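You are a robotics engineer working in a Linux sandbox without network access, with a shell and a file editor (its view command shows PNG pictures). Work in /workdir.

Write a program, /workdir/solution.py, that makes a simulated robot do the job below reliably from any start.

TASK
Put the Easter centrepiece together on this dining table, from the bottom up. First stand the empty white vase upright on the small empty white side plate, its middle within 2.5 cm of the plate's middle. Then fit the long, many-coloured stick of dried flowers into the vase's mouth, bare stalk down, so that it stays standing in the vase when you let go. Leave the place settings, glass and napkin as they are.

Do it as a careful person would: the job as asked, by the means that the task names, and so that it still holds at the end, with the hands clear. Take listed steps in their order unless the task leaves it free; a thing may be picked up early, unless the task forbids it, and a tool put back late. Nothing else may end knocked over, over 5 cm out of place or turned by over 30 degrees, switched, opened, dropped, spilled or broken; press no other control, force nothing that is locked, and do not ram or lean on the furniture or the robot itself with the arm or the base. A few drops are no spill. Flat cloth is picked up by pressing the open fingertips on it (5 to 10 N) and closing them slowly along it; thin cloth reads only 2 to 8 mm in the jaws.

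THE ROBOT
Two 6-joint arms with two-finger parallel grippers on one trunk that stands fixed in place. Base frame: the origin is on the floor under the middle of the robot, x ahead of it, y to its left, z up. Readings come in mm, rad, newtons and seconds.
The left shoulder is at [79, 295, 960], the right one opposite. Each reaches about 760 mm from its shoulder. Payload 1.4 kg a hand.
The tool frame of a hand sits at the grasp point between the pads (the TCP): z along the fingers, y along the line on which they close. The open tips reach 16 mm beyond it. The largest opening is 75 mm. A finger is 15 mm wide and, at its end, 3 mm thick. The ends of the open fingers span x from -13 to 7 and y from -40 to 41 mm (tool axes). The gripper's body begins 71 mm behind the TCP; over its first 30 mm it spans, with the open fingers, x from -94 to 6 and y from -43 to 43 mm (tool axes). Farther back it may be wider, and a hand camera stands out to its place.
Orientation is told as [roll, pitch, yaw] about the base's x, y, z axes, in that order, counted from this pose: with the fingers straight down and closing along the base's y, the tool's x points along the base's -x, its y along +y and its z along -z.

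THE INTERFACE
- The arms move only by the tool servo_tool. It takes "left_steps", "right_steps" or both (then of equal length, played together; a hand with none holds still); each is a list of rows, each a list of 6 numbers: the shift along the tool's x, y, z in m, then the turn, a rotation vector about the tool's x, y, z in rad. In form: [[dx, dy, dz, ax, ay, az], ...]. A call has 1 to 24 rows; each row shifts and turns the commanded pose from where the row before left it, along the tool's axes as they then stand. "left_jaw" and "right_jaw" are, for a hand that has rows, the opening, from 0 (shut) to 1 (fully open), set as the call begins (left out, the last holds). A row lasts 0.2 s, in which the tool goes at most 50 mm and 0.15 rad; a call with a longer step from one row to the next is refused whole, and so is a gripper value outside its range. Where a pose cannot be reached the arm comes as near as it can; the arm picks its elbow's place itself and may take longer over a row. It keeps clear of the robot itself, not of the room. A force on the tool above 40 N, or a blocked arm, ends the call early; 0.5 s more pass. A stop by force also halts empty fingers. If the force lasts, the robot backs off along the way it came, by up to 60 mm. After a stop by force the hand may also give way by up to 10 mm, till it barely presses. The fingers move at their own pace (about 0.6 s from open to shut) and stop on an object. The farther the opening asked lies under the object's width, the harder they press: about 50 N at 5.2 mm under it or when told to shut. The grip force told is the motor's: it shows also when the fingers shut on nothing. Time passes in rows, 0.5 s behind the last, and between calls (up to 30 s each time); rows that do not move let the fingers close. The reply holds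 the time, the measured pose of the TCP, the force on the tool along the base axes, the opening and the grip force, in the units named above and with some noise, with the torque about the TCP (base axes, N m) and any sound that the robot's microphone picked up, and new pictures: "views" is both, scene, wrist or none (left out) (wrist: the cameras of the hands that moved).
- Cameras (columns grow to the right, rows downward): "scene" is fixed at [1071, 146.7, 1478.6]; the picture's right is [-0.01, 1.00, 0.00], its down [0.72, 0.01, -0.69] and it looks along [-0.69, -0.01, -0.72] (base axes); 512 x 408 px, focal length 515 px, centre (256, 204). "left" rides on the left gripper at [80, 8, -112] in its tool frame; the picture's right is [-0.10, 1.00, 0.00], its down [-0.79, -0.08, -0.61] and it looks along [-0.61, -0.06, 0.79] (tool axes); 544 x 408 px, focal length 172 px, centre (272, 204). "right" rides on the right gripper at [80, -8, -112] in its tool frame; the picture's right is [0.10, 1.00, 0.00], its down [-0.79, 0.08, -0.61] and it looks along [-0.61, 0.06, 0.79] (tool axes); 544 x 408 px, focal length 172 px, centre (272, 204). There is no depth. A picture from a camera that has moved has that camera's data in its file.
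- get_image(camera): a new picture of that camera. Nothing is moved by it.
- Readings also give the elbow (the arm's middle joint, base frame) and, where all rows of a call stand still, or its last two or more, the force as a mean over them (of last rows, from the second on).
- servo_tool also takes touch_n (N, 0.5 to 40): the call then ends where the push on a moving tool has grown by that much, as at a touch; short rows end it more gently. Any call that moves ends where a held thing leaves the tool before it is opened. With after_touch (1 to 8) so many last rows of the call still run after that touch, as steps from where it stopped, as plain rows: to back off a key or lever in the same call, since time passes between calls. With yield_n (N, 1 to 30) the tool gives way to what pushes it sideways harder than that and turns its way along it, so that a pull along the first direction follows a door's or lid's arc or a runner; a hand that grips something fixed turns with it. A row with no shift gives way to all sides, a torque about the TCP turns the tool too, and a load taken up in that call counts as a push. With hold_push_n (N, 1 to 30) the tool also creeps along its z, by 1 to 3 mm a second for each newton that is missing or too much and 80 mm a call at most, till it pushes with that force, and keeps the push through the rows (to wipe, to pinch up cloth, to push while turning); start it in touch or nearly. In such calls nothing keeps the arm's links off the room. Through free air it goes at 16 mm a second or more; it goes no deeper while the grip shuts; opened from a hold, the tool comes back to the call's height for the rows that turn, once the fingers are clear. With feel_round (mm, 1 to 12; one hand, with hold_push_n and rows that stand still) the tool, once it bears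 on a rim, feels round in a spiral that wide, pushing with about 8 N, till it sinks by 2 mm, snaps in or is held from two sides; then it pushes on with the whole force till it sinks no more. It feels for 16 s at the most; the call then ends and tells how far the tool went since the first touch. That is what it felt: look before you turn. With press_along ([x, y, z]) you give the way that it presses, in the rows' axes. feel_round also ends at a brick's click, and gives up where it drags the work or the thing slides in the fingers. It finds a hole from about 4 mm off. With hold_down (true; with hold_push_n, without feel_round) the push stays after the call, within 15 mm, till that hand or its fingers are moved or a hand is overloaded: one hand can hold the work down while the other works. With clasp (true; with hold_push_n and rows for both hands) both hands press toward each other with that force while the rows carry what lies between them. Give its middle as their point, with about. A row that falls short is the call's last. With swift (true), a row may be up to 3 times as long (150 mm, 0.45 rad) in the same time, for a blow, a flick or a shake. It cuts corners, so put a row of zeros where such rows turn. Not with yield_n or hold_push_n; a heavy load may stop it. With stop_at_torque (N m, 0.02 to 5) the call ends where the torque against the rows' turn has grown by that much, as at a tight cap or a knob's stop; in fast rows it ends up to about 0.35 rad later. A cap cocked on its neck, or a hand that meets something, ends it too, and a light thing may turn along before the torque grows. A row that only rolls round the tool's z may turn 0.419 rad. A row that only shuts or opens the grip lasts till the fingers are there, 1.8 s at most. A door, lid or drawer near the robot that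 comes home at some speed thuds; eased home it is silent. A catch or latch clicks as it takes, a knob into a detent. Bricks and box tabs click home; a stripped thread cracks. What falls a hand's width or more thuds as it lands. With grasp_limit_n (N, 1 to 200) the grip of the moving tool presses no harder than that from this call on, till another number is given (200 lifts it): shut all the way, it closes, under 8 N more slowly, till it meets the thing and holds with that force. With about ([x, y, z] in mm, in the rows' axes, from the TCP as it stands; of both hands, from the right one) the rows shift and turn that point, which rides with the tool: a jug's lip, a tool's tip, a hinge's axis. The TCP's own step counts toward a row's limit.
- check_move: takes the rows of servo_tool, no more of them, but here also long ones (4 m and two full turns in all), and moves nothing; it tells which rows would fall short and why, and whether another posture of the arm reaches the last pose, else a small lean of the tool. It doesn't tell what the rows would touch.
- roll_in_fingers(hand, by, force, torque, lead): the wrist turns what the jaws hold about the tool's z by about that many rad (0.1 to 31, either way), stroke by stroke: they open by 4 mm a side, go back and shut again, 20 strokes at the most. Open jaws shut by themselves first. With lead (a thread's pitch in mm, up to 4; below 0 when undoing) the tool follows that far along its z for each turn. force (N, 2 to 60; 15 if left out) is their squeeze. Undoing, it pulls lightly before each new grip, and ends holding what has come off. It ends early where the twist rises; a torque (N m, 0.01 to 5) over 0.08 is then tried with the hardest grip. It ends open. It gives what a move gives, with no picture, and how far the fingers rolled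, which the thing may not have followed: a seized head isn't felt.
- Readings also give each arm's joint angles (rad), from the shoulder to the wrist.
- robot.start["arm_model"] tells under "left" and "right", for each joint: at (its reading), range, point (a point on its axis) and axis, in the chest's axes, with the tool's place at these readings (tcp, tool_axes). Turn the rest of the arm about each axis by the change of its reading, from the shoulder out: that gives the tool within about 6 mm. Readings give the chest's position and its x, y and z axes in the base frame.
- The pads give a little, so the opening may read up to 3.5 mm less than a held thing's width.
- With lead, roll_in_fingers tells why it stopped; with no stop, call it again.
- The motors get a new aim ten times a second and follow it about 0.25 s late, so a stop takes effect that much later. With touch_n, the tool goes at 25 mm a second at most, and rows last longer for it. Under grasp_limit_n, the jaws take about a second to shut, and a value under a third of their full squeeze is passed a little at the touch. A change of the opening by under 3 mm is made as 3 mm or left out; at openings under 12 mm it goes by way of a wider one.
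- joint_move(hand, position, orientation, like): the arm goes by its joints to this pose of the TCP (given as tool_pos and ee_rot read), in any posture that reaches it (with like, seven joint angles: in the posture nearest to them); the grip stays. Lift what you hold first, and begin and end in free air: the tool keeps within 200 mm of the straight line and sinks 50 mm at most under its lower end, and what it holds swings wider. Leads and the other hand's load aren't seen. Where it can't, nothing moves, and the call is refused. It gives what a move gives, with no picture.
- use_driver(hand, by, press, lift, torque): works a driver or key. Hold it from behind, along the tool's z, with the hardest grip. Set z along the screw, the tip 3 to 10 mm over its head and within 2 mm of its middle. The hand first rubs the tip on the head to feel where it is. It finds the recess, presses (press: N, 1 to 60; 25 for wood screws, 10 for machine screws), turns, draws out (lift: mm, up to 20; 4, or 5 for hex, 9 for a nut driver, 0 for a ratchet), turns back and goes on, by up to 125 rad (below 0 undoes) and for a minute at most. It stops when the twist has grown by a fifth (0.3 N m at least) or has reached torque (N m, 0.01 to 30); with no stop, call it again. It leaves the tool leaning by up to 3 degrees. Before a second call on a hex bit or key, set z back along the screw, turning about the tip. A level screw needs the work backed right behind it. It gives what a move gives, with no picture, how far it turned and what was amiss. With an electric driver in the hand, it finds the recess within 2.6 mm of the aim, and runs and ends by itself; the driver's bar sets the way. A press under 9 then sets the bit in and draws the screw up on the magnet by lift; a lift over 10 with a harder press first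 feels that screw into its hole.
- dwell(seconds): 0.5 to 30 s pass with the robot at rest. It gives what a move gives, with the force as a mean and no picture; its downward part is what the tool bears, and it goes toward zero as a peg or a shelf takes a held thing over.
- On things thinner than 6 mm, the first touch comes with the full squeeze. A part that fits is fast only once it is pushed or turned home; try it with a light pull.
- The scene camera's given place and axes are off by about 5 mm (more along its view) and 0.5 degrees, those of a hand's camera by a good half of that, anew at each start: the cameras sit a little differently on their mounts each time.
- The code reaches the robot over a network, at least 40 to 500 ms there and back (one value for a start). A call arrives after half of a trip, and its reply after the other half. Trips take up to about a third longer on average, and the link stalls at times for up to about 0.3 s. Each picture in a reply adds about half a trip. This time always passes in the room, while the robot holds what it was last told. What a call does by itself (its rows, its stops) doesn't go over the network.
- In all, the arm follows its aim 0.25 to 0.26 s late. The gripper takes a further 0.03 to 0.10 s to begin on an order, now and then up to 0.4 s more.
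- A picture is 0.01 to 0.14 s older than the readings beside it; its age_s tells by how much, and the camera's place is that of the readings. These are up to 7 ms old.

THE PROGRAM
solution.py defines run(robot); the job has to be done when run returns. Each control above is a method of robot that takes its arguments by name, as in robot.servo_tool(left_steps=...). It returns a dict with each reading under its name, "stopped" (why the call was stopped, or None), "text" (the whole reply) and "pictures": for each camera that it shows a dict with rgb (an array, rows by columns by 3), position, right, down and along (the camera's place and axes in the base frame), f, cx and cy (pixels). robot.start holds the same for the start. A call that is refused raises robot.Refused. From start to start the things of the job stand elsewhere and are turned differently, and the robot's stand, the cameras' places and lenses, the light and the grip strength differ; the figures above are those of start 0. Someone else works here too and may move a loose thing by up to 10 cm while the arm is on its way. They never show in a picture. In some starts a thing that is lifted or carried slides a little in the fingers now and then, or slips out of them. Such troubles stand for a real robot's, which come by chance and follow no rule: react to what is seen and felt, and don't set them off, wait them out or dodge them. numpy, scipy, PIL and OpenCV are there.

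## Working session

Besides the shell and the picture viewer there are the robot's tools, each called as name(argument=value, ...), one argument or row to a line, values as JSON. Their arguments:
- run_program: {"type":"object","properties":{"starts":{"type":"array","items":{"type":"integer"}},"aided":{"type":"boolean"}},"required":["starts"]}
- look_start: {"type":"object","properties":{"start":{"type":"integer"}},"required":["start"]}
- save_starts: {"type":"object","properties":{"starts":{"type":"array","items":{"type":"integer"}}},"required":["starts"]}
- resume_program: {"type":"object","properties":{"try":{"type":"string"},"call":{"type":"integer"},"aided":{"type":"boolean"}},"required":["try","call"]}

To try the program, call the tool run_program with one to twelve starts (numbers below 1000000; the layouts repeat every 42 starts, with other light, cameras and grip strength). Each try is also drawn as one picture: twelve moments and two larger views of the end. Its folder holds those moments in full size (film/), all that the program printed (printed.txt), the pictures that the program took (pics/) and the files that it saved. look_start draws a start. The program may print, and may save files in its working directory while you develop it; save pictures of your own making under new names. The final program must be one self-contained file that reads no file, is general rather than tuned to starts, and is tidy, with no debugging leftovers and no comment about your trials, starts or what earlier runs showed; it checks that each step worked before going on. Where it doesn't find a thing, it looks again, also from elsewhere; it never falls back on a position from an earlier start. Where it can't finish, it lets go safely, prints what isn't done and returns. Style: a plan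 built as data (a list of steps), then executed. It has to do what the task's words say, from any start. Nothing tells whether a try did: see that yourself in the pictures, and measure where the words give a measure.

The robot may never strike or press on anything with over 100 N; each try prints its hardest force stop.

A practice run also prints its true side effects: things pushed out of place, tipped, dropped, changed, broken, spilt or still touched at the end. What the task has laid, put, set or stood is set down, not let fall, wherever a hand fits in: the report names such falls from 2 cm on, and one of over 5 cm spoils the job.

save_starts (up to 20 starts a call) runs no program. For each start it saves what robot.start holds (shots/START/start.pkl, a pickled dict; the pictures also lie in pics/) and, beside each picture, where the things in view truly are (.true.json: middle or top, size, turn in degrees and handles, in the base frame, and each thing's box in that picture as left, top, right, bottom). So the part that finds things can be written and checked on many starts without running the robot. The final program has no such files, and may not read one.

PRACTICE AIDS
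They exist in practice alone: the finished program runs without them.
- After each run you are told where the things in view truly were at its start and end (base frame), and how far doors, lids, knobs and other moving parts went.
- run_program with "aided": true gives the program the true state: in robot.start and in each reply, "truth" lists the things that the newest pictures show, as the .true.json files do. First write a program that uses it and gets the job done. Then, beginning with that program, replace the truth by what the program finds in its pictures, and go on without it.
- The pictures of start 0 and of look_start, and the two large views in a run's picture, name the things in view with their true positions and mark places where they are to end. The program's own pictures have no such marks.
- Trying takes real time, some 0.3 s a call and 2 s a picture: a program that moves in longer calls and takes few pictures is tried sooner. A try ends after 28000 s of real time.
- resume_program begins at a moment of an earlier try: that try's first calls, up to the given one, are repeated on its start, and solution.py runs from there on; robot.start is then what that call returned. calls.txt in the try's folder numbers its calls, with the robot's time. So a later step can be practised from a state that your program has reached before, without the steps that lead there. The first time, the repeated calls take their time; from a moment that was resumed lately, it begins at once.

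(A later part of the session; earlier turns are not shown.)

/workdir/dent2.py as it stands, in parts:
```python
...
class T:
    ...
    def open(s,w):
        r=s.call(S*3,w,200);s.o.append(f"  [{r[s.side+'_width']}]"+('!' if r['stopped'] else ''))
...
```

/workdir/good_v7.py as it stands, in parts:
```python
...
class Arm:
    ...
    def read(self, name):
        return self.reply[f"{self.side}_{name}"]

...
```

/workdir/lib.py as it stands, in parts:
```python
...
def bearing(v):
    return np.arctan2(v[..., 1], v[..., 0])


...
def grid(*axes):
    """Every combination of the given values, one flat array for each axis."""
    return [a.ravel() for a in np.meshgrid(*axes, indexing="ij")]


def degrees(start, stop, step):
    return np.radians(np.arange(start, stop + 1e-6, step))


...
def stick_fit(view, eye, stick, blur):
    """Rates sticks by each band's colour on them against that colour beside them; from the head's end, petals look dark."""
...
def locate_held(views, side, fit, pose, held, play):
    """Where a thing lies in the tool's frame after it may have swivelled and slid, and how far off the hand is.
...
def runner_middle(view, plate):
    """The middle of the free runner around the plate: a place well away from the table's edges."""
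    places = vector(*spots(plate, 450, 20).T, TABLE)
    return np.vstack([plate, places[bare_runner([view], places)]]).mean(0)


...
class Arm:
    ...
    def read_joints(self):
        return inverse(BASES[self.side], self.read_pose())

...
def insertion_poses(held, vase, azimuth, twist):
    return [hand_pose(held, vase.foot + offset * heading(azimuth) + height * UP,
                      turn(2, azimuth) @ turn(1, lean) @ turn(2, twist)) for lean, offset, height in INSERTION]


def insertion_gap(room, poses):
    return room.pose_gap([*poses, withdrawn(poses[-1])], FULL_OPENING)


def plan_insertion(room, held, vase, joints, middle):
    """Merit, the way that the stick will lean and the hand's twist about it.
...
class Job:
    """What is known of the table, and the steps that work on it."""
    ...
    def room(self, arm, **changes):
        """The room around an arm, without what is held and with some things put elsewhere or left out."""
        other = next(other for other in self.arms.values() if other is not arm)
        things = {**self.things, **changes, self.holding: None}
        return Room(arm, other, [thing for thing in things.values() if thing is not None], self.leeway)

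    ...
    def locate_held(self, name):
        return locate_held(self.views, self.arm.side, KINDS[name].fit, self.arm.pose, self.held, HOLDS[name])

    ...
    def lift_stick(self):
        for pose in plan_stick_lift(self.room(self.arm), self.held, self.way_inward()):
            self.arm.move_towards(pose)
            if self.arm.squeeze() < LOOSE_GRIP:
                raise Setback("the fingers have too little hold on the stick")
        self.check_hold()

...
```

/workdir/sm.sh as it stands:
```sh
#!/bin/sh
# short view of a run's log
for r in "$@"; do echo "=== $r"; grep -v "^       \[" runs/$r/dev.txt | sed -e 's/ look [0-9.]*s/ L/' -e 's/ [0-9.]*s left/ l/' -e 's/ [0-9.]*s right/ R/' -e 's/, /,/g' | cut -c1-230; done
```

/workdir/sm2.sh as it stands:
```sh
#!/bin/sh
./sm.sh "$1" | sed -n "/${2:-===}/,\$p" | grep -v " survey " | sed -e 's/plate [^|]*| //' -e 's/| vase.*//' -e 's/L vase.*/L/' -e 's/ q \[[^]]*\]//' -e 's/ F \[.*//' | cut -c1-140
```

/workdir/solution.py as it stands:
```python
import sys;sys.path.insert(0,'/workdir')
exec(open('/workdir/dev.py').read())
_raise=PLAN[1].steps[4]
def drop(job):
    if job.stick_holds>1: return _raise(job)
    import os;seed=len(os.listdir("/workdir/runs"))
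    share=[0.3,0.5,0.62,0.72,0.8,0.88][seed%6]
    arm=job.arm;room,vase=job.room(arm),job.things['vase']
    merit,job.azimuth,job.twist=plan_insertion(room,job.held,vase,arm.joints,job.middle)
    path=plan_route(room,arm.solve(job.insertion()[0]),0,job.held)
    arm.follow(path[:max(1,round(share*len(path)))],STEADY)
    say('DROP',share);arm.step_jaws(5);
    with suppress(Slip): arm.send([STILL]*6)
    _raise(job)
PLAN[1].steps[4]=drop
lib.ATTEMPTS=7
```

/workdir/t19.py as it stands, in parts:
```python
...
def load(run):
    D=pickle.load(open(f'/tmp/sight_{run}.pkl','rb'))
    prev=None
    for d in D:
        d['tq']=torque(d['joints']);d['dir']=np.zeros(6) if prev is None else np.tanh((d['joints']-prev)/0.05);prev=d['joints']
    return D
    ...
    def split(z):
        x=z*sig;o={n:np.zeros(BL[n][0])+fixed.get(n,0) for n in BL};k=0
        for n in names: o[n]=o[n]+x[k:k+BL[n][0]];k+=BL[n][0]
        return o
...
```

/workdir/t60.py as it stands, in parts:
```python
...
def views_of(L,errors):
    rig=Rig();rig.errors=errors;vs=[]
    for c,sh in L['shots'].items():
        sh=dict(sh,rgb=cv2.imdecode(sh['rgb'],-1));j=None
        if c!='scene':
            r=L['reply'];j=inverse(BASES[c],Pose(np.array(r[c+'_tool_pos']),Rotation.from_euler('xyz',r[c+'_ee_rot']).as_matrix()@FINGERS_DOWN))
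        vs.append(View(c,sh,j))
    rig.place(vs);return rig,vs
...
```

run_program(
  starts=[142,131,133,135,144,148],
  aided=true,
)

```text
start 142: the program ran to its end; ended at 383 s after 230 calls; force stops 0; side effects: none; picture: runs/112_start142/film.png
truly, at the start (base frame, mm): vase middle [695.0, 237.0, 820.0], turned 151.0 degrees; side plate middle [488.0, -64.0, 768.0], turned 135.0 degrees; dried flower palm middle [429.0, 12.0, 775.0], turned -135.0 degrees; soup plate middle [382.0, 322.0, 784.0], turned 126.0 degrees; boiled egg half middle [395.0, 309.0, 777.0], turned 39.0 degrees; folded daffodil napkin middle [374.0, 45.0, 837.0], turned -133.0 degrees; soup spoon middle [206.0, 223.0, 766.0], turned -42.0 degrees; glass charger plate middle [382.0, 325.0, 770.0], turned -154.0 degrees; tall glass middle [352.0, 76.0, 828.0], turned 135.0 degrees; sausage slice middle [386.0, 353.0, 773.0], turned 135.0 degrees; fork middle [490.0, 498.0, 766.0], turned -48.0 degrees; fork middle [682.0, -262.0, 766.0], turned 137.0 degrees
truly, at the end (base frame, mm): vase middle [490.0, -65.0, 824.0], turned 150.0 degrees; side plate middle [488.0, -64.0, 768.0], turned 135.0 degrees; dried flower palm middle [520.0, -20.0, 927.0], turned 55.0 degrees; vase top [490.0, -66.0, 770.0], turned 150.0 degrees; boiled egg half middle [395.0, 309.0, 777.0], turned 39.0 degrees; soup plate middle [382.0, 322.0, 784.0], turned 126.0 degrees; glass charger plate middle [382.0, 325.0, 770.0], turned -154.0 degrees; sausage slice middle [386.0, 353.0, 773.0], turned 135.0 degrees; tall glass middle [352.0, 76.0, 828.0], turned 135.0 degrees; folded daffodil napkin middle [374.0, 45.0, 837.0], turned -133.0 degrees; soup spoon middle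 [206.0, 223.0, 766.0], turned -42.0 degrees; fork middle [490.0, 498.0, 766.0], turned -48.0 degrees; fork middle [682.0, -262.0, 766.0], turned 137.0 degrees; tall glass middle [789.0, 504.0, 828.0], turned 135.0 degrees
Setback: the stick has slipped out of the fingers

start 131: the program ran to its end; ended at 302 s after 135 calls; force stops 0; side effects: easter palm on the floor; vase broken; spare saucer broken; picture: runs/112_start131/film.png
truly, at the start (base frame, mm): vase middle [655.0, 260.0, 820.0], turned 23.0 degrees; side plate middle [488.0, 7.0, 768.0], turned 135.0 degrees; dried flower palm middle [429.0, 82.0, 775.0], turned -135.0 degrees; tall glass middle [352.0, 146.0, 828.0], turned 135.0 degrees; folded daffodil napkin middle [374.0, 115.0, 837.0], turned -133.0 degrees; soup spoon middle [206.0, 294.0, 766.0], turned -42.0 degrees; boiled egg half middle [395.0, 380.0, 777.0], turned 39.0 degrees; soup plate middle [382.0, 393.0, 784.0], turned 126.0 degrees; glass charger plate middle [382.0, 396.0, 770.0], turned -154.0 degrees; sausage slice middle [386.0, 424.0, 773.0], turned 135.0 degrees; fork middle [490.0, 569.0, 766.0], turned -48.0 degrees
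truly, at the end (base frame, mm): vase middle [-193648.0, 195212.0, -60049.0], turned -92.0 degrees; side plate middle [-304690.0, 306242.0, -60005.0], turned 141.0 degrees; dried flower palm middle [378.0, -205.0, 18.0], turned 8.0 degrees; soup plate middle [382.0, 393.0, 784.0], turned 126.0 degrees; boiled egg half middle [395.0, 380.0, 777.0], turned 39.0 degrees; glass charger plate middle [382.0, 396.0, 770.0], turned -154.0 degrees; sausage slice middle [386.0, 424.0, 773.0], turned 135.0 degrees; soup spoon middle [206.0, 294.0, 766.0], turned -42.0 degrees; tall glass middle [352.0, 146.0, 828.0], turned 135.0 degrees; folded daffodil napkin middle [374.0, 115.0, 837.0], turned -133.0 degrees; fork middle [682.0, -191.0, 766.0], turned 137.0 degrees; fork middle [490.0, 569.0, 766.0], turned -48.0 degrees
Setback: the arm fell short
Giving up: not in sight: plate, vase
Not done: stand the flower stick in the vase

start 133: the program ran to its end; ended at 427 s after 160 calls; force stops 0; side effects: easter palm was dropped, not set down; picture: runs/112_start133/film.png
truly, at the start (base frame, mm): vase middle [654.0, 189.0, 820.0], turned -152.0 degrees; side plate middle [488.0, -64.0, 768.0], turned 135.0 degrees; dried flower palm middle [429.0, 12.0, 775.0], turned -135.0 degrees; tall glass middle [352.0, 76.0, 828.0], turned 135.0 degrees; boiled egg half middle [395.0, 309.0, 777.0], turned 39.0 degrees; soup plate middle [382.0, 322.0, 784.0], turned 126.0 degrees; folded daffodil napkin middle [374.0, 45.0, 837.0], turned -133.0 degrees; soup spoon middle [206.0, 223.0, 766.0], turned -42.0 degrees; glass charger plate middle [382.0, 325.0, 770.0], turned -154.0 degrees; sausage slice middle [386.0, 353.0, 773.0], turned 135.0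 degrees; fork middle [490.0, 498.0, 766.0], turned -48.0 degrees
truly, at the end (base frame, mm): vase middle [489.0, -68.0, 824.0], turned -171.0 degrees; side plate middle [488.0, -64.0, 768.0], turned 135.0 degrees; dried flower palm middle [570.0, 22.0, 774.0], turned -74.0 degrees; vase top [489.0, -68.0, 770.0], turned -171.0 degrees; boiled egg half middle [395.0, 309.0, 777.0], turned 39.0 degrees; soup plate middle [382.0, 322.0, 784.0], turned 126.0 degrees; glass charger plate middle [382.0, 325.0, 770.0], turned -154.0 degrees; sausage slice middle [386.0, 353.0, 773.0], turned 135.0 degrees; soup spoon middle [206.0, 223.0, 766.0], turned -42.0 degrees; tall glass middle [352.0, 76.0, 828.0], turned 135.0 degrees; folded daffodil napkin middle [374.0, 45.0, 837.0], turned -133.0 degrees; fork middle [490.0, 498.0, 766.0], turned -48.0 degrees; fork middle [682.0, -262.0, 766.0], turned 137.0 degrees
Setback: the stick has slipped out of the fingers
Setback: the stick is no longer where it was
Setback: the stick is no longer where it was
Setback: the stick is no longer where it was
Setback: the stick is no longer where it was
Setback: the stick is no longer where it was
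Not done: stand the flower stick in the vase

start 135: the program ran to its end; ended at 315 s after 131 calls; force stops 0; side effects: easter palm was dropped, not set down; picture: runs/112_start135/film.png
truly, at the start (base frame, mm): vase middle [724.0, 187.0, 820.0], turned 48.0 degrees; side plate middle [559.0, -64.0, 768.0], turned 135.0 degrees; dried flower palm middle [500.0, 12.0, 775.0], turned -135.0 degrees; soup spoon middle [277.0, 223.0, 766.0], turned -42.0 degrees; tall glass middle [423.0, 76.0, 828.0], turned 135.0 degrees; soup plate middle [452.0, 322.0, 784.0], turned 126.0 degrees; folded daffodil napkin middle [444.0, 45.0, 837.0], turned -133.0 degrees; boiled egg half middle [466.0, 309.0, 777.0], turned 39.0 degrees; glass charger plate middle [453.0, 325.0, 770.0], turned -154.0 degrees; sausage slice middle [457.0, 353.0, 773.0], turned 135.0 degrees; fork middle [561.0, 498.0, 766.0], turned -48.0 degrees
truly, at the end (base frame, mm): vase middle [562.0, -65.0, 824.0], turned 53.0 degrees; side plate middle [559.0, -64.0, 768.0], turned 135.0 degrees; dried flower palm middle [672.0, 118.0, 774.0], turned 169.0 degrees; vase top [562.0, -65.0, 770.0], turned 53.0 degrees; soup plate middle [452.0, 322.0, 784.0], turned 126.0 degrees; boiled egg half middle [466.0, 309.0, 777.0], turned 39.0 degrees; glass charger plate middle [453.0, 325.0, 770.0], turned -154.0 degrees; sausage slice middle [457.0, 353.0, 773.0], turned 135.0 degrees; soup spoon middle [277.0, 223.0, 766.0], turned -42.0 degrees; tall glass middle [423.0, 76.0, 828.0], turned 135.0 degrees; folded daffodil napkin middle [434.0, 45.0, 837.0], turned -126.0 degrees; fork middle [561.0, 498.0, 766.0], turned -48.0 degrees; fork middle [753.0, -262.0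, 766.0], turned 137.0 degrees
Setback: the stick has slipped out of the fingers
Setback: the stick is where no hand can take it
Setback: the stick is where no hand can take it
Setback: the stick is where no hand can take it
Setback: the stick is where no hand can take it
Setback: the stick is where no hand can take it
Not done: stand the flower stick in the vase

start 144: the program ran to its end; ended at 417 s after 202 calls; force stops 0; side effects: easter palm was dropped, not set down; picture: runs/112_start144/film.png
truly, at the start (base frame, mm): vase middle [626.0, 211.0, 820.0], turned -49.0 degrees; side plate middle [453.0, -28.0, 768.0], turned 135.0 degrees; dried flower palm middle [394.0, 47.0, 775.0], turned -135.0 degrees; folded daffodil napkin middle [338.0, 80.0, 837.0], turned -133.0 degrees; tall glass middle [317.0, 111.0, 828.0], turned 135.0 degrees; boiled egg half middle [360.0, 344.0, 777.0], turned 39.0 degrees; soup plate middle [346.0, 357.0, 784.0], turned 126.0 degrees; soup spoon middle [171.0, 258.0, 766.0], turned -42.0 degrees; glass charger plate middle [346.0, 361.0, 770.0], turned -154.0 degrees; sausage slice middle [351.0, 388.0, 773.0], turned 135.0 degrees; fork middle [455.0, 534.0, 766.0], turned -48.0 degrees
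truly, at the end (base frame, mm): vase middle [451.0, -31.0, 824.0], turned -70.0 degrees; side plate middle [453.0, -28.0, 768.0], turned 135.0 degrees; dried flower palm middle [501.0, -53.0, 925.0], turned -25.0 degrees; vase top [451.0, -31.0, 770.0], turned -70.0 degrees; boiled egg half middle [360.0, 344.0, 777.0], turned 39.0 degrees; soup plate middle [346.0, 357.0, 784.0], turned 126.0 degrees; folded daffodil napkin middle [338.0, 80.0, 837.0], turned -133.0 degrees; tall glass middle [317.0, 111.0, 828.0], turned 135.0 degrees; glass charger plate middle [346.0, 361.0, 770.0], turned -154.0 degrees; sausage slice middle [351.0, 388.0, 773.0], turned 135.0 degrees; fork middle [647.0, -226.0, 766.0], turned 137.0 degrees; fork middle [455.0, 534.0, 766.0], turned -48.0 degrees; soup spoon middle [171.0, 258.0, 766.0], turned -42.0 degrees; sausage slice middle [759.0, -22.0, 773.0], turned 135.0 degrees; tall glass middle [753.0, 540.0, 828.0], turned 135.0 degrees; folded daffodil napkin middle [782.0, 520.0, 837.0], turned -140.0 degrees
Setback: the stick has slipped out of the fingers

start 148: the program ran to its end; ended at 523 s after 232 calls; force stops 0; side effects: none; picture: runs/112_start148/film.png
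truly, at the start (base frame, mm): vase middle [598.0, 199.0, 820.0], turned 140.0 degrees; side plate middle [453.0, -28.0, 768.0], turned 135.0 degrees; dried flower palm middle [394.0, 47.0, 775.0], turned -135.0 degrees; tall glass middle [317.0, 111.0, 828.0], turned 135.0 degrees; folded daffodil napkin middle [338.0, 80.0, 837.0], turned -133.0 degrees; boiled egg half middle [360.0, 344.0, 777.0], turned 39.0 degrees; soup plate middle [346.0, 357.0, 784.0], turned 126.0 degrees; soup spoon middle [171.0, 258.0, 766.0], turned -42.0 degrees; glass charger plate middle [346.0, 361.0, 770.0], turned -154.0 degrees; sausage slice middle [351.0, 388.0, 773.0], turned 135.0 degrees; fork middle [455.0, 534.0, 766.0], turned -48.0 degrees
truly, at the end (base frame, mm): vase middle [456.0, -30.0, 824.0], turned 119.0 degrees; side plate middle [453.0, -28.0, 768.0], turned 135.0 degrees; dried flower palm middle [500.0, -2.0, 927.0], turned 36.0 degrees; vase top [456.0, -30.0, 770.0], turned 119.0 degrees; boiled egg half middle [360.0, 344.0, 777.0], turned 39.0 degrees; soup plate middle [346.0, 357.0, 784.0], turned 126.0 degrees; glass charger plate middle [346.0, 361.0, 770.0], turned -154.0 degrees; sausage slice middle [351.0, 388.0, 773.0], turned 135.0 degrees; tall glass middle [317.0, 111.0, 828.0], turned 135.0 degrees; folded daffodil napkin middle [338.0, 80.0, 837.0], turned -133.0 degrees; fork middle [455.0, 534.0, 766.0], turned -48.0 degrees; soup spoon middle [171.0, 258.0, 766.0], turned -42.0 degrees; fork middle [647.0, -227.0, 766.0], turned 140.0 degrees; tall glass middle [753.0, 540.0, 828.0], turned 135.0 degrees
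Setback: the stick has slipped out of the fingers
Setback: the stick is no longer where it was
Setback: the stick is no longer where it was
```

View /workdir/runs/112_start131/film.png

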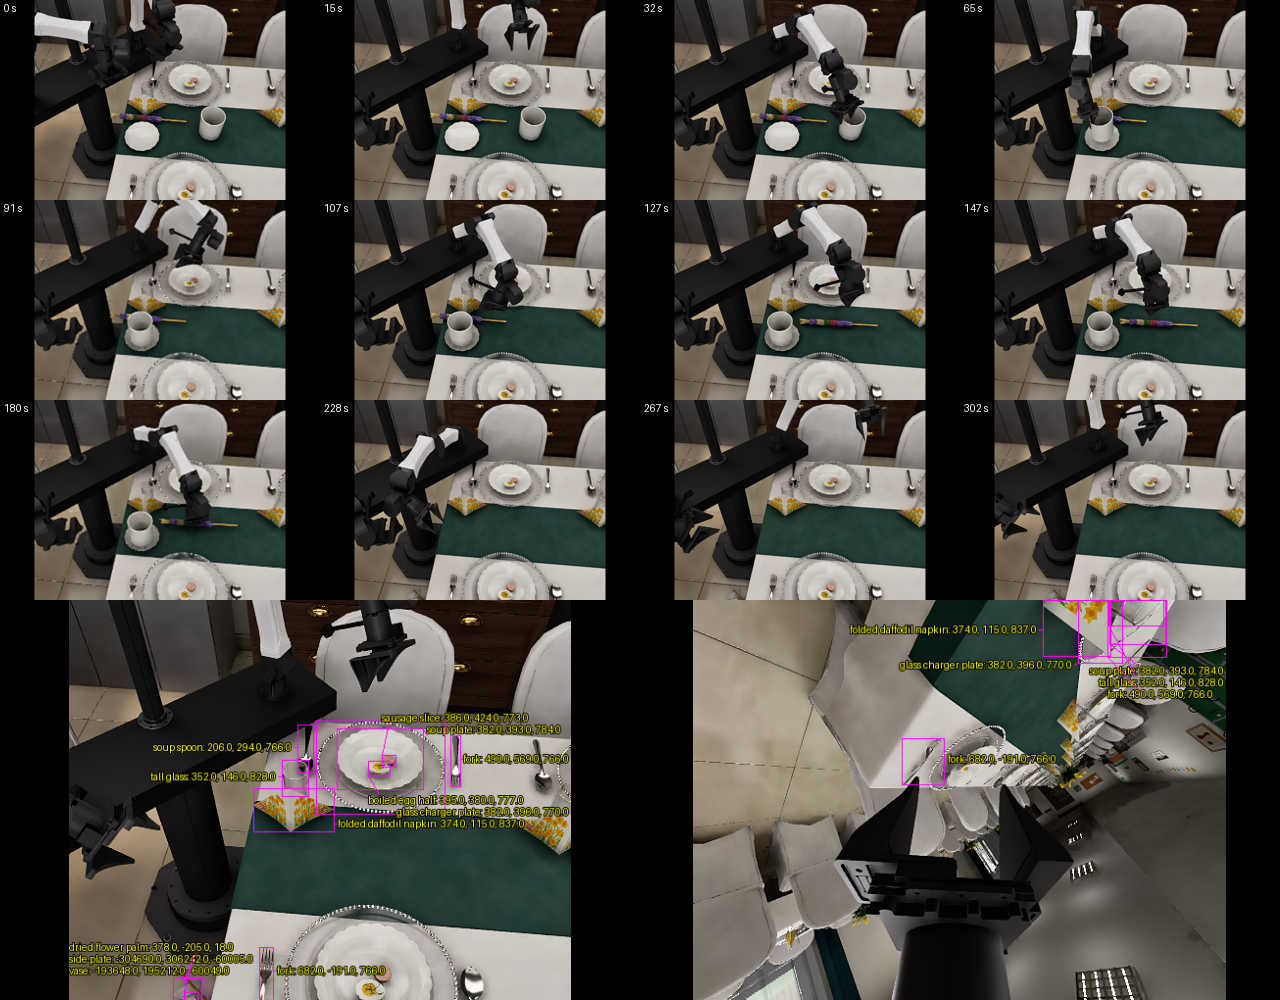

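```bash
cd /workdir && cp good_v7.py solution.py; grep -H DROP runs/112*/dev.txt | cut -c15-40 | tr '\n' ' '; echo; ./sm.sh 112_start131 | sed -n '/lift_stick/,$p' | cut -c1-190 | head -9; python3 - <<'E'
import pickle,re,numpy as np
L=pickle.load(open('/workdir/runs/112_start131/log.pkl','rb'))
n0=int(re.search(r'#(\d+) t=\d+ lift_stick',open('/workdir/runs/112_start131/dev.txt').read())[1])
for n,k,r in L[n0-1:n0+6]:
    print(n,r['clock'],len(k['left_steps']),r['left_tool_pos'],r['left_joint angles'],r['left_width'],r['stopped'],[l[:420] for l in r['text'].splitlines() if 'reach' in l])
E
```

```text
133/dev.txt:DROP 0.72 135/dev.txt:DROP 0.72 142/dev.txt:DROP 0.72 144/dev.txt:DROP 0.72 148/dev.txt:DROP 0.72 
#109 t=212 lift_stick l tcp [571,215,891] miss [-2,0,4] q [-0.17,1.06,0.56,1.33,0.29,0.96] w 29.6 g 1.0 F [-6.9,1.4,-1.7]
   SETBACK the arm fell short
#118 t=227 back_out l tcp [460,-94,909] miss [-1,8,2] q [-0.99,1.2,0.43,1.21,1.02,0.92] w 52.2 g 0.0 F [-2.6,4.8,0.4]
#119 t=228 L  MISSING {'plate': [0.2,0.32,0.35],'vase': [0.31,0.23,0.23],'stick': [0.04,0.15,0.0]}
#122 t=240 L  MISSING {'plate': [0.22,0.4,0.38],'vase': [0.29,0.2,0.25],'stick': [0.05,0.14,0.02]}
#125 t=255 L  MISSING {'plate': [0.25,0.33,0.26],'vase': [0.32,0.29,0.13],'stick': [0.01,0.17,0.1]}
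#128 t=267 L  MISSING {'plate': [0.18,0.27,0.35],'vase': [0.23,0.16,0.25],'stick': [0.03,0.03,0.12]}
#132 t=287 L  MISSING {'plate': [0.34,0.42,0.16],'vase': [0.18,0.25,0.22],'stick': [0.01,0.04,0.11]}
#135 t=302 L stick 0.42 [379,103,829] err [1,308,811] MISSING {'plate': [0.2,0.32,0.4],'vase': [0.14,0.29,0.21]}
109 211.6 1 [572.0, 222.1, 889.1] [0.164, 1.068, 0.0, 0.559, 1.33, 1.817, 0.922] 29.6 None []
110 216.8 24 [466.9, -91.7, 894.8] [0.977, 1.19, 0.0, 0.499, 1.122, 2.545, 0.871] 29.2 None ['left hand out of reach, approached as far as the arm can: row 20 (row 20: the arm would meet the other arm; short by 17.0 mm and 0.052 rad)']
111 217.6 1 [465.9, -86.8, 894.3] [0.974, 1.19, 0.0, 0.497, 1.145, 2.545, 0.873] 29.2 None []
112 218.5 1 [465.9, -86.8, 894.4] [0.974, 1.19, 0.0, 0.497, 1.143, 2.545, 0.873] 29.2 None []
113 219.3 1 [465.9, -86.8, 894.4] [0.974, 1.19, 0.0, 0.497, 1.143, 2.545, 0.873] 29.2 None []
114 222.1 1 [465.1, -83.0, 900.6] [0.972, 1.203, 0.0, 0.449, 1.197, 2.545, 0.866] 29.2 None []
115 224.6 4 [464.8, -84.7, 903.6] [0.974, 1.201, 0.0, 0.438, 1.201, 2.545, 0.866] 52.2 None []
```

```bash
cd /workdir && cat > t62.py <<'E'
"""rebuild a Job at a logged look"""
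from t60 import *
import lib
def job_at(run,n,after=True):
    looks=pickle.load(open(f'runs/{run}/looks.pkl','rb'));L=[l for l in looks if l['n']<=n][-1];L0=looks[0]
    class R: start=dict(L0['reply'],pictures={c:dict(sh,rgb=cv2.imdecode(sh['rgb'],-1)) for c,sh in L0['shots'].items()})
    job=Job(R);job.rig.errors=L['errors2' if after else 'errors'];job.rig.covariance=L['cov'];job.views=views_of(L,job.rig.errors)[1]
    job.things=dict(L['things2' if after else 'things']);job.holding,job.held,job.seen=L['holding'],L['held'],L['seen']
    for a in job.arms.values(): a.reply=L['reply'];a.aim=a.read_joints()
    job.arm=job.arms.get(L['side']);job.middle=runner_middle([v for v in job.views if v.camera=='scene'][0],job.things['plate']);job.L=L
    return job
E
./sm.sh 112_start131 | grep "HELD\| hold " | tail -2 | cut -c1-160; python3 - <<'E'
from t62 import *
job=job_at('112_start131',109);arm=job.arm;room=job.room(arm);v=job.things['vase']
az,tw=grid(degrees(0,345,15),degrees(0,345,15))
for name,held in(('planned',job.held),('seen',job.locate_held('stick')[0])):
    g=insertion_gap(room,insertion_poses(held,v,az,tw));k=np.argsort(-g)[:4]
    print(name,np.round(held.tip),np.round(held.along,2),np.round(plan_insertion(room,held,v,arm.joints,job.middle),2),np.round(g[k]),np.round(np.degrees(az[k])),np.round(np.degrees(tw[k])))
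print(np.round(v.foot),np.round(v.axis,2))
E
```

```text
       hold [-193,0,76] [0.94,0.0,-0.34] tilt 20
       HELD [0.48 0.3  0.41] [ 0.   -0.55  0.  ] [ 3.  0.  2. -0. -1.  1.] s 205 w 29.6 tilt 121 [590,235,896] err [-2,-6,-1] 33 [785.0,1008.0]
planned [-193.    0.   76.] [ 0.94  0.   -0.34] [15.41  1.05  2.62] [26. 17. 16. 15.] [ 60. 135.  75.  45.] [150.  75. 135. 165.]
seen [-203.   -0.  -31.] [0.98 0.   0.2 ] [-inf   0.   0.] [-230. -289. -315. -316.] [210. 285.   0. 345.] [225. 270.  90. 105.]
[487.  -0. 765.] [ 0.   -0.01  1.  ]
```

```bash
cd /workdir && python3 - <<'E'
import re,glob,numpy as np
rows=[]
for d in sorted(glob.glob('runs/*/dev.txt')):
    if int(d[5:8])<60: continue
    t=open(d).read()
    for m in re.finditer(r'hold (\[[^\]]*\]) \[(-?[\d.]+), 0.0, (-?[\d.]+)\](?:(?!hold \[).)*?HELD \[[^\]]*\] \[([^\]]*)\] \[([^\]]*)\] s (\d+) w ([\d.]+) tilt (\d+)[^\n]*\n#\d+ t=\d+ lift_stick[^\n]* g ([\d.]+)',t,re.S):
        sw=float(m[4].split()[1])*-np.sign(float(m[2]));rows.append((int(m[6]),round(sw,2),float(m[9]),d[5:8]+'_'+d[14:-8]))
print(len(rows));print([r for r in sorted(rows) if abs(r[1])>0.12])
print([(r[0],r[2]) for r in sorted(rows) if abs(r[1])<=0.12 and r[2]<1.6])
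E
./sm2.sh 112_start133 DROP | head -16;  ./sm2.sh 112_start148 DROP | head -14; ./sm2.sh 112_start135 DROP | head -8
```

```text
74
[(197, np.float64(0.74), 0.2, '104_240'), (205, np.float64(0.13), 1.7, '098_124'), (205, np.float64(0.55), 1.0, '112_131')]
[(203, 1.1), (203, 1.5), (203, 1.2), (203, 1.1), (204, 1.0), (204, 1.5), (204, 1.0), (204, 1.3), (204, 0.8), (204, 1.4), (205, 1.4), (205, 1.2), (205, 1.2), (205, 1.3), (206, 1.2), (207, 1.4), (207, 1.3), (208, 1.1), (208, 1.3), (209, 1.5), (209, 1.3), (209, 1.3), (209, 1.5), (210, 1.2), (210, 1.0), (212, 1.2)]
DROP 0.72
#107 t=246 L
   SETBACK the stick has slipped out of the fingers
#116 t=262 back_out l tcp [511,-42,1124] miss [-1,0,0] w 52.0 g 0.0
#117 t=264 L stick 0.33 [570,21,776] err [0,-1,2] 
#119 t=274 L stick 0.34 [570,21,776] err [0,-1,2] 
#121 t=285 L
   SETBACK the stick is no longer where it was
#124 t=293 back_out R tcp [567,-109,973] miss [-1,1,1] w 48.0 g 0.1
#125 t=294 L
#128 t=307 L stick 0.34 [571,20,776] err [1,-2,2] 
#130 t=317 L
   SETBACK the stick is no longer where it was
#133 t=324 back_out R tcp [576,-106,956] miss [-1,3,2] w 48.0 g 0.0
#134 t=325 L stick 0.51 [560,14,821] err [-10,-8,47] 
#136 t=336 L stick 0.34 [571,20,776] err [1,-2,2] 
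DROP 0.72
#107 t=253 L
   SETBACK the stick has slipped out of the fingers
#116 t=270 back_out l tcp [480,-6,1130] miss [-2,0,5] w 52.1 g 0.1
#117 t=271 L stick 0.39 [550,20,776] err [1,-4,2] 
#119 t=282 L stick 0.39 [550,20,776] err [1,-4,2] 
#121 t=293 L stick 0.31 [548,22,776] err [-1,-2,2] 
#123 t=300 L
   SETBACK the stick is no longer where it was
#126 t=307 back_out R tcp [559,-76,893] miss [-1,-1,-6] w 48.0 g 0.2
#127 t=308 L stick 0.42 [549,19,776] err [0,-5,2] 
#129 t=319 L stick 0.39 [550,20,776] err [1,-4,2] 
#131 t=330 L stick 0.35 [548,22,776] err [-1,-2,2] 
#133 t=336 L
DROP 0.72
#114 t=251 L
   SETBACK the stick has slipped out of the fingers
#123 t=268 back_out l tcp [584,-37,1125] miss [0,-1,1] w 51.8 g 0.0
#124 t=269 L stick 0.85 [670,112,776] err [-2,-6,2] 
#126 t=280 L stick 0.84 [670,113,776] err [-2,-5,2] 
   SETBACK the stick is where no hand can take it
#126 t=280 back_out 0.0s
```

```bash
cd /workdir && python3 - <<'E'
from t62 import *
from PIL import Image
W=Image.new('RGB',(3*400,2*300))
for r,(d,n) in enumerate([('112_start133',121),('112_start148',123)]):
    for k,c in enumerate(('scene','left','right')):
        W.paste(Image.open(f'runs/{d}/pics/{n}_{c}.png').resize((400,300)),(400*k,300*r))
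    job=job_at(d,n,False);st=job.things['stick'];print(np.round(np.degrees(bearing(st.along))),[(v.camera,round(float(stick_fit(v,v.eye,st,1)[0]),2)) for v in job.views])
W.save('/tmp/a.png')
E
```

```text
Traceback (most recent call last):
  File "<stdin>", line 6, in <module>
FileNotFoundError: [Errno 2] No such file or directory: 'runs/112_start133/pics/121_scene.png'
```

View /tmp/a.png

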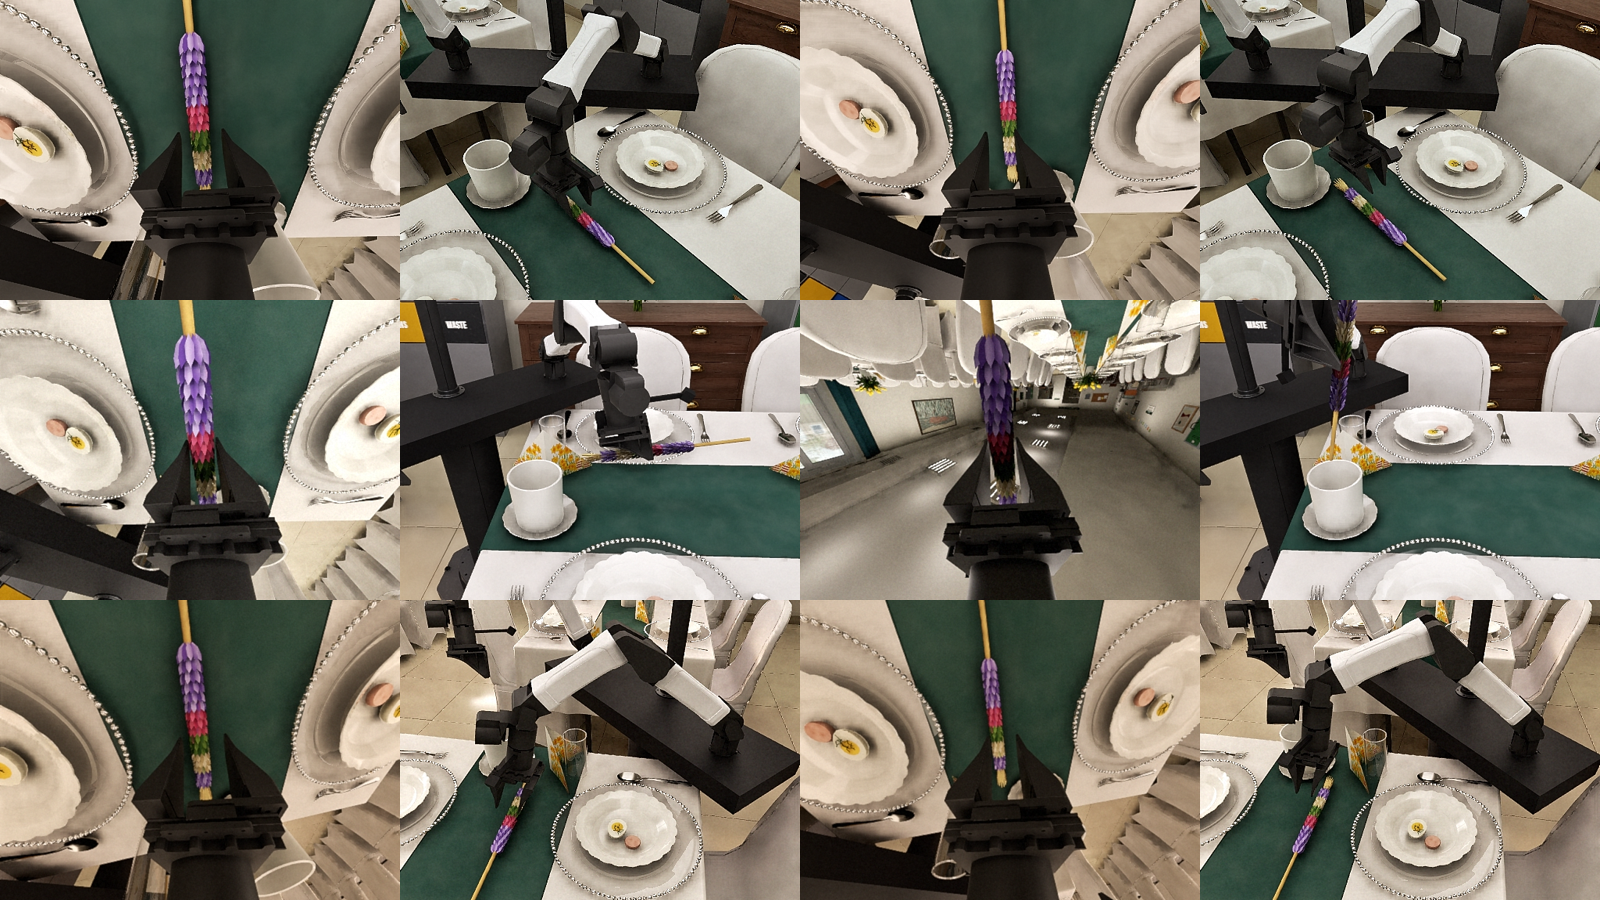

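```bash
cd /workdir && ls && wc -l src/*.py && grep -n "def clear_path" -A40 src/*.py | head -90
```

```text
__pycache__
band.py
band2.py
band3.py
band4.py
build.sh
collect.py
core.py
cyc.py
dent.py
dent2.py
dent3.py
dev.py
dev_drop.py
dev_ease.py
dev_inj.py
dev_res.py
devlib.py
devvis.py
dg.sh
dl.py
final.py
gl.py
good_v1.py
good_v6.py
good_v7.py
kin.py
lib.py
lk.py
m.png
mock.py
mont.py
o3.txt
o4.txt
ph.png
ph.py
pics
pv.py
replay.py
runs
saw.py
ser.py
ser2.py
ser3.py
ser4.py
shots
show.py
sm.sh
sm2.sh
solution.py
src
src_v3
src_v5
src_v6
src_v7
ss.sh
start0
t1.py
t10.py
t11.py
t12.py
t13.py
t14.py
t15.py
t16.py
t17.py
t18.py
t19.py
t2.py
t20.py
t21.py
t22.py
t23.py
t24.py
t25.py
t26.py
t27.py
t28.py
t29.py
t3.py
t30.py
t31.py
t32.py
t33.py
t34.py
t35.py
t36.py
t37.py
t38.py
t39.py
t4.py
t40.py
t41.py
t42.py
t43.py
t44.py
t45.py
t46.py
t47.py
t48.py
t49.py
t5.py
t50.py
t51.py
t52.py
t53.py
t54.py
t55.py
t56.py
t57.py
t58.py
t59.py
t6.py
t60.py
t61.py
t62.py
t7.py
t8.py
t9.py
tc.py
track.py
v
v2.py
v3.py
v4.py
wedge.py
zl.py
  128 src/a_head.py
   63 src/b_kinematics.py
  379 src/c_vision.py
  146 src/d_rig.py
  192 src/e_motion.py
  364 src/f_planning.py
  441 src/g_job.py
 1713 total
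src/f_planning.py:131:def clear_path(start, goal, spread, gaps):
src/f_planning.py-132-    """The straight way between two sets of numbers, bent as little as keeps it clear."""
src/f_planning.py-133-    t, spread = np.linspace(0, 1, 21)[:, None], np.tile(spread, 2)
src/f_planning.py-134-
src/f_planning.py-135-    def paths(x):
src/f_planning.py-136-        once, twice = np.split(x[:, None], 2, axis=-1)
src/f_planning.py-137-        return start + t * (goal - start) + np.sin(np.pi * t) * once + np.sin(2 * np.pi * t) * twice
src/f_planning.py-138-
src/f_planning.py-139-    def score(x, _):
src/f_planning.py-140-        return -(np.maximum(ROOMY - gaps(paths(x)), 0) ** 2).mean(1) - 3 * ((x / spread) ** 2).sum(1)
src/f_planning.py-141-
src/f_planning.py-142-    best = -np.inf, None
src/f_planning.py-143-    for scale, samples, enough in ((1, 96, 2 * TIGHT), (2.5, 400, 1.5 * TIGHT)):
src/f_planning.py-144-        path = paths(maximise(score, 0 * spread, scale * spread, rounds=9, samples=samples)[0][None])
src/f_planning.py-145-        gap = gaps(path)[0]
src/f_planning.py-146-        best = max(best, (gap.min(), path[0, 1:]), key=lambda found: found[0])
src/f_planning.py-147-        if best[0] > min(enough, gap[0] - 3, gap[-1] - 3):
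src/f_planning.py-148-            return best[1]
src/f_planning.py-149-    raise Setback("no clear way")
src/f_planning.py-150-
src/f_planning.py-151-
src/f_planning.py-152-def plan_route(room, goal, opening, held=None):
src/f_planning.py-153-    path = clear_path(room.arm.joints, goal, np.array([0.15, 0.2, 0.25, 0.25, 0.25, 0.25]),
src/f_planning.py-154-                      lambda joints: room.arm_gap(joints, opening, held))
src/f_planning.py-155-    return path[::-1][::int(np.clip(1.4 / np.abs(path - path[-1]).max(), 1, 20))][::-1]
src/f_planning.py-156-
src/f_planning.py-157-
src/f_planning.py-158-def plan_post(room, targets, scene, shunned):
src/f_planning.py-159-    """Joint angles at which a hand's camera sees the targets and the arm hinders neither work nor the scene camera."""
src/f_planning.py-160-    arm = room.arm
src/f_planning.py-161-    sights = unit(scene - targets)
src/f_planning.py-162-
src/f_planning.py-163-    def score(joints, _=None):
src/f_planning.py-164-        pose = forward(arm.base, joints)
src/f_planning.py-165-        eye = Eye(pose.position + pose.rotation @ arm.mount.position, arm.mount.axes @ pose.rotation.transpose(0, 2, 1))
src/f_planning.py-166-        u, v = np.moveaxis(arm.lens.project(eye, targets[None]) / [arm.lens.width, arm.lens.height], -1, 0)
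src/f_planning.py-167-        seen = ramp(np.min([u, 1 - u, v, 0.43 - v], axis=0), -0.15, 0.04).mean(1)
src/f_planning.py-168-        balls = np.concatenate(arm_balls(arm.base, joints, 0), -2)[..., None, :]
src/f_planning.py-169-        offsets, radius = balls[..., :3] - targets, balls[..., 3]
src/f_planning.py-170-        hindrance = [(length(offsets[..., :2]) - radius).min((1, 2)) - 230,
src/f_planning.py-171-                     (np.sign(arm.base[1]) * balls[..., 1] - radius).min((1, 2)) - 220,
```

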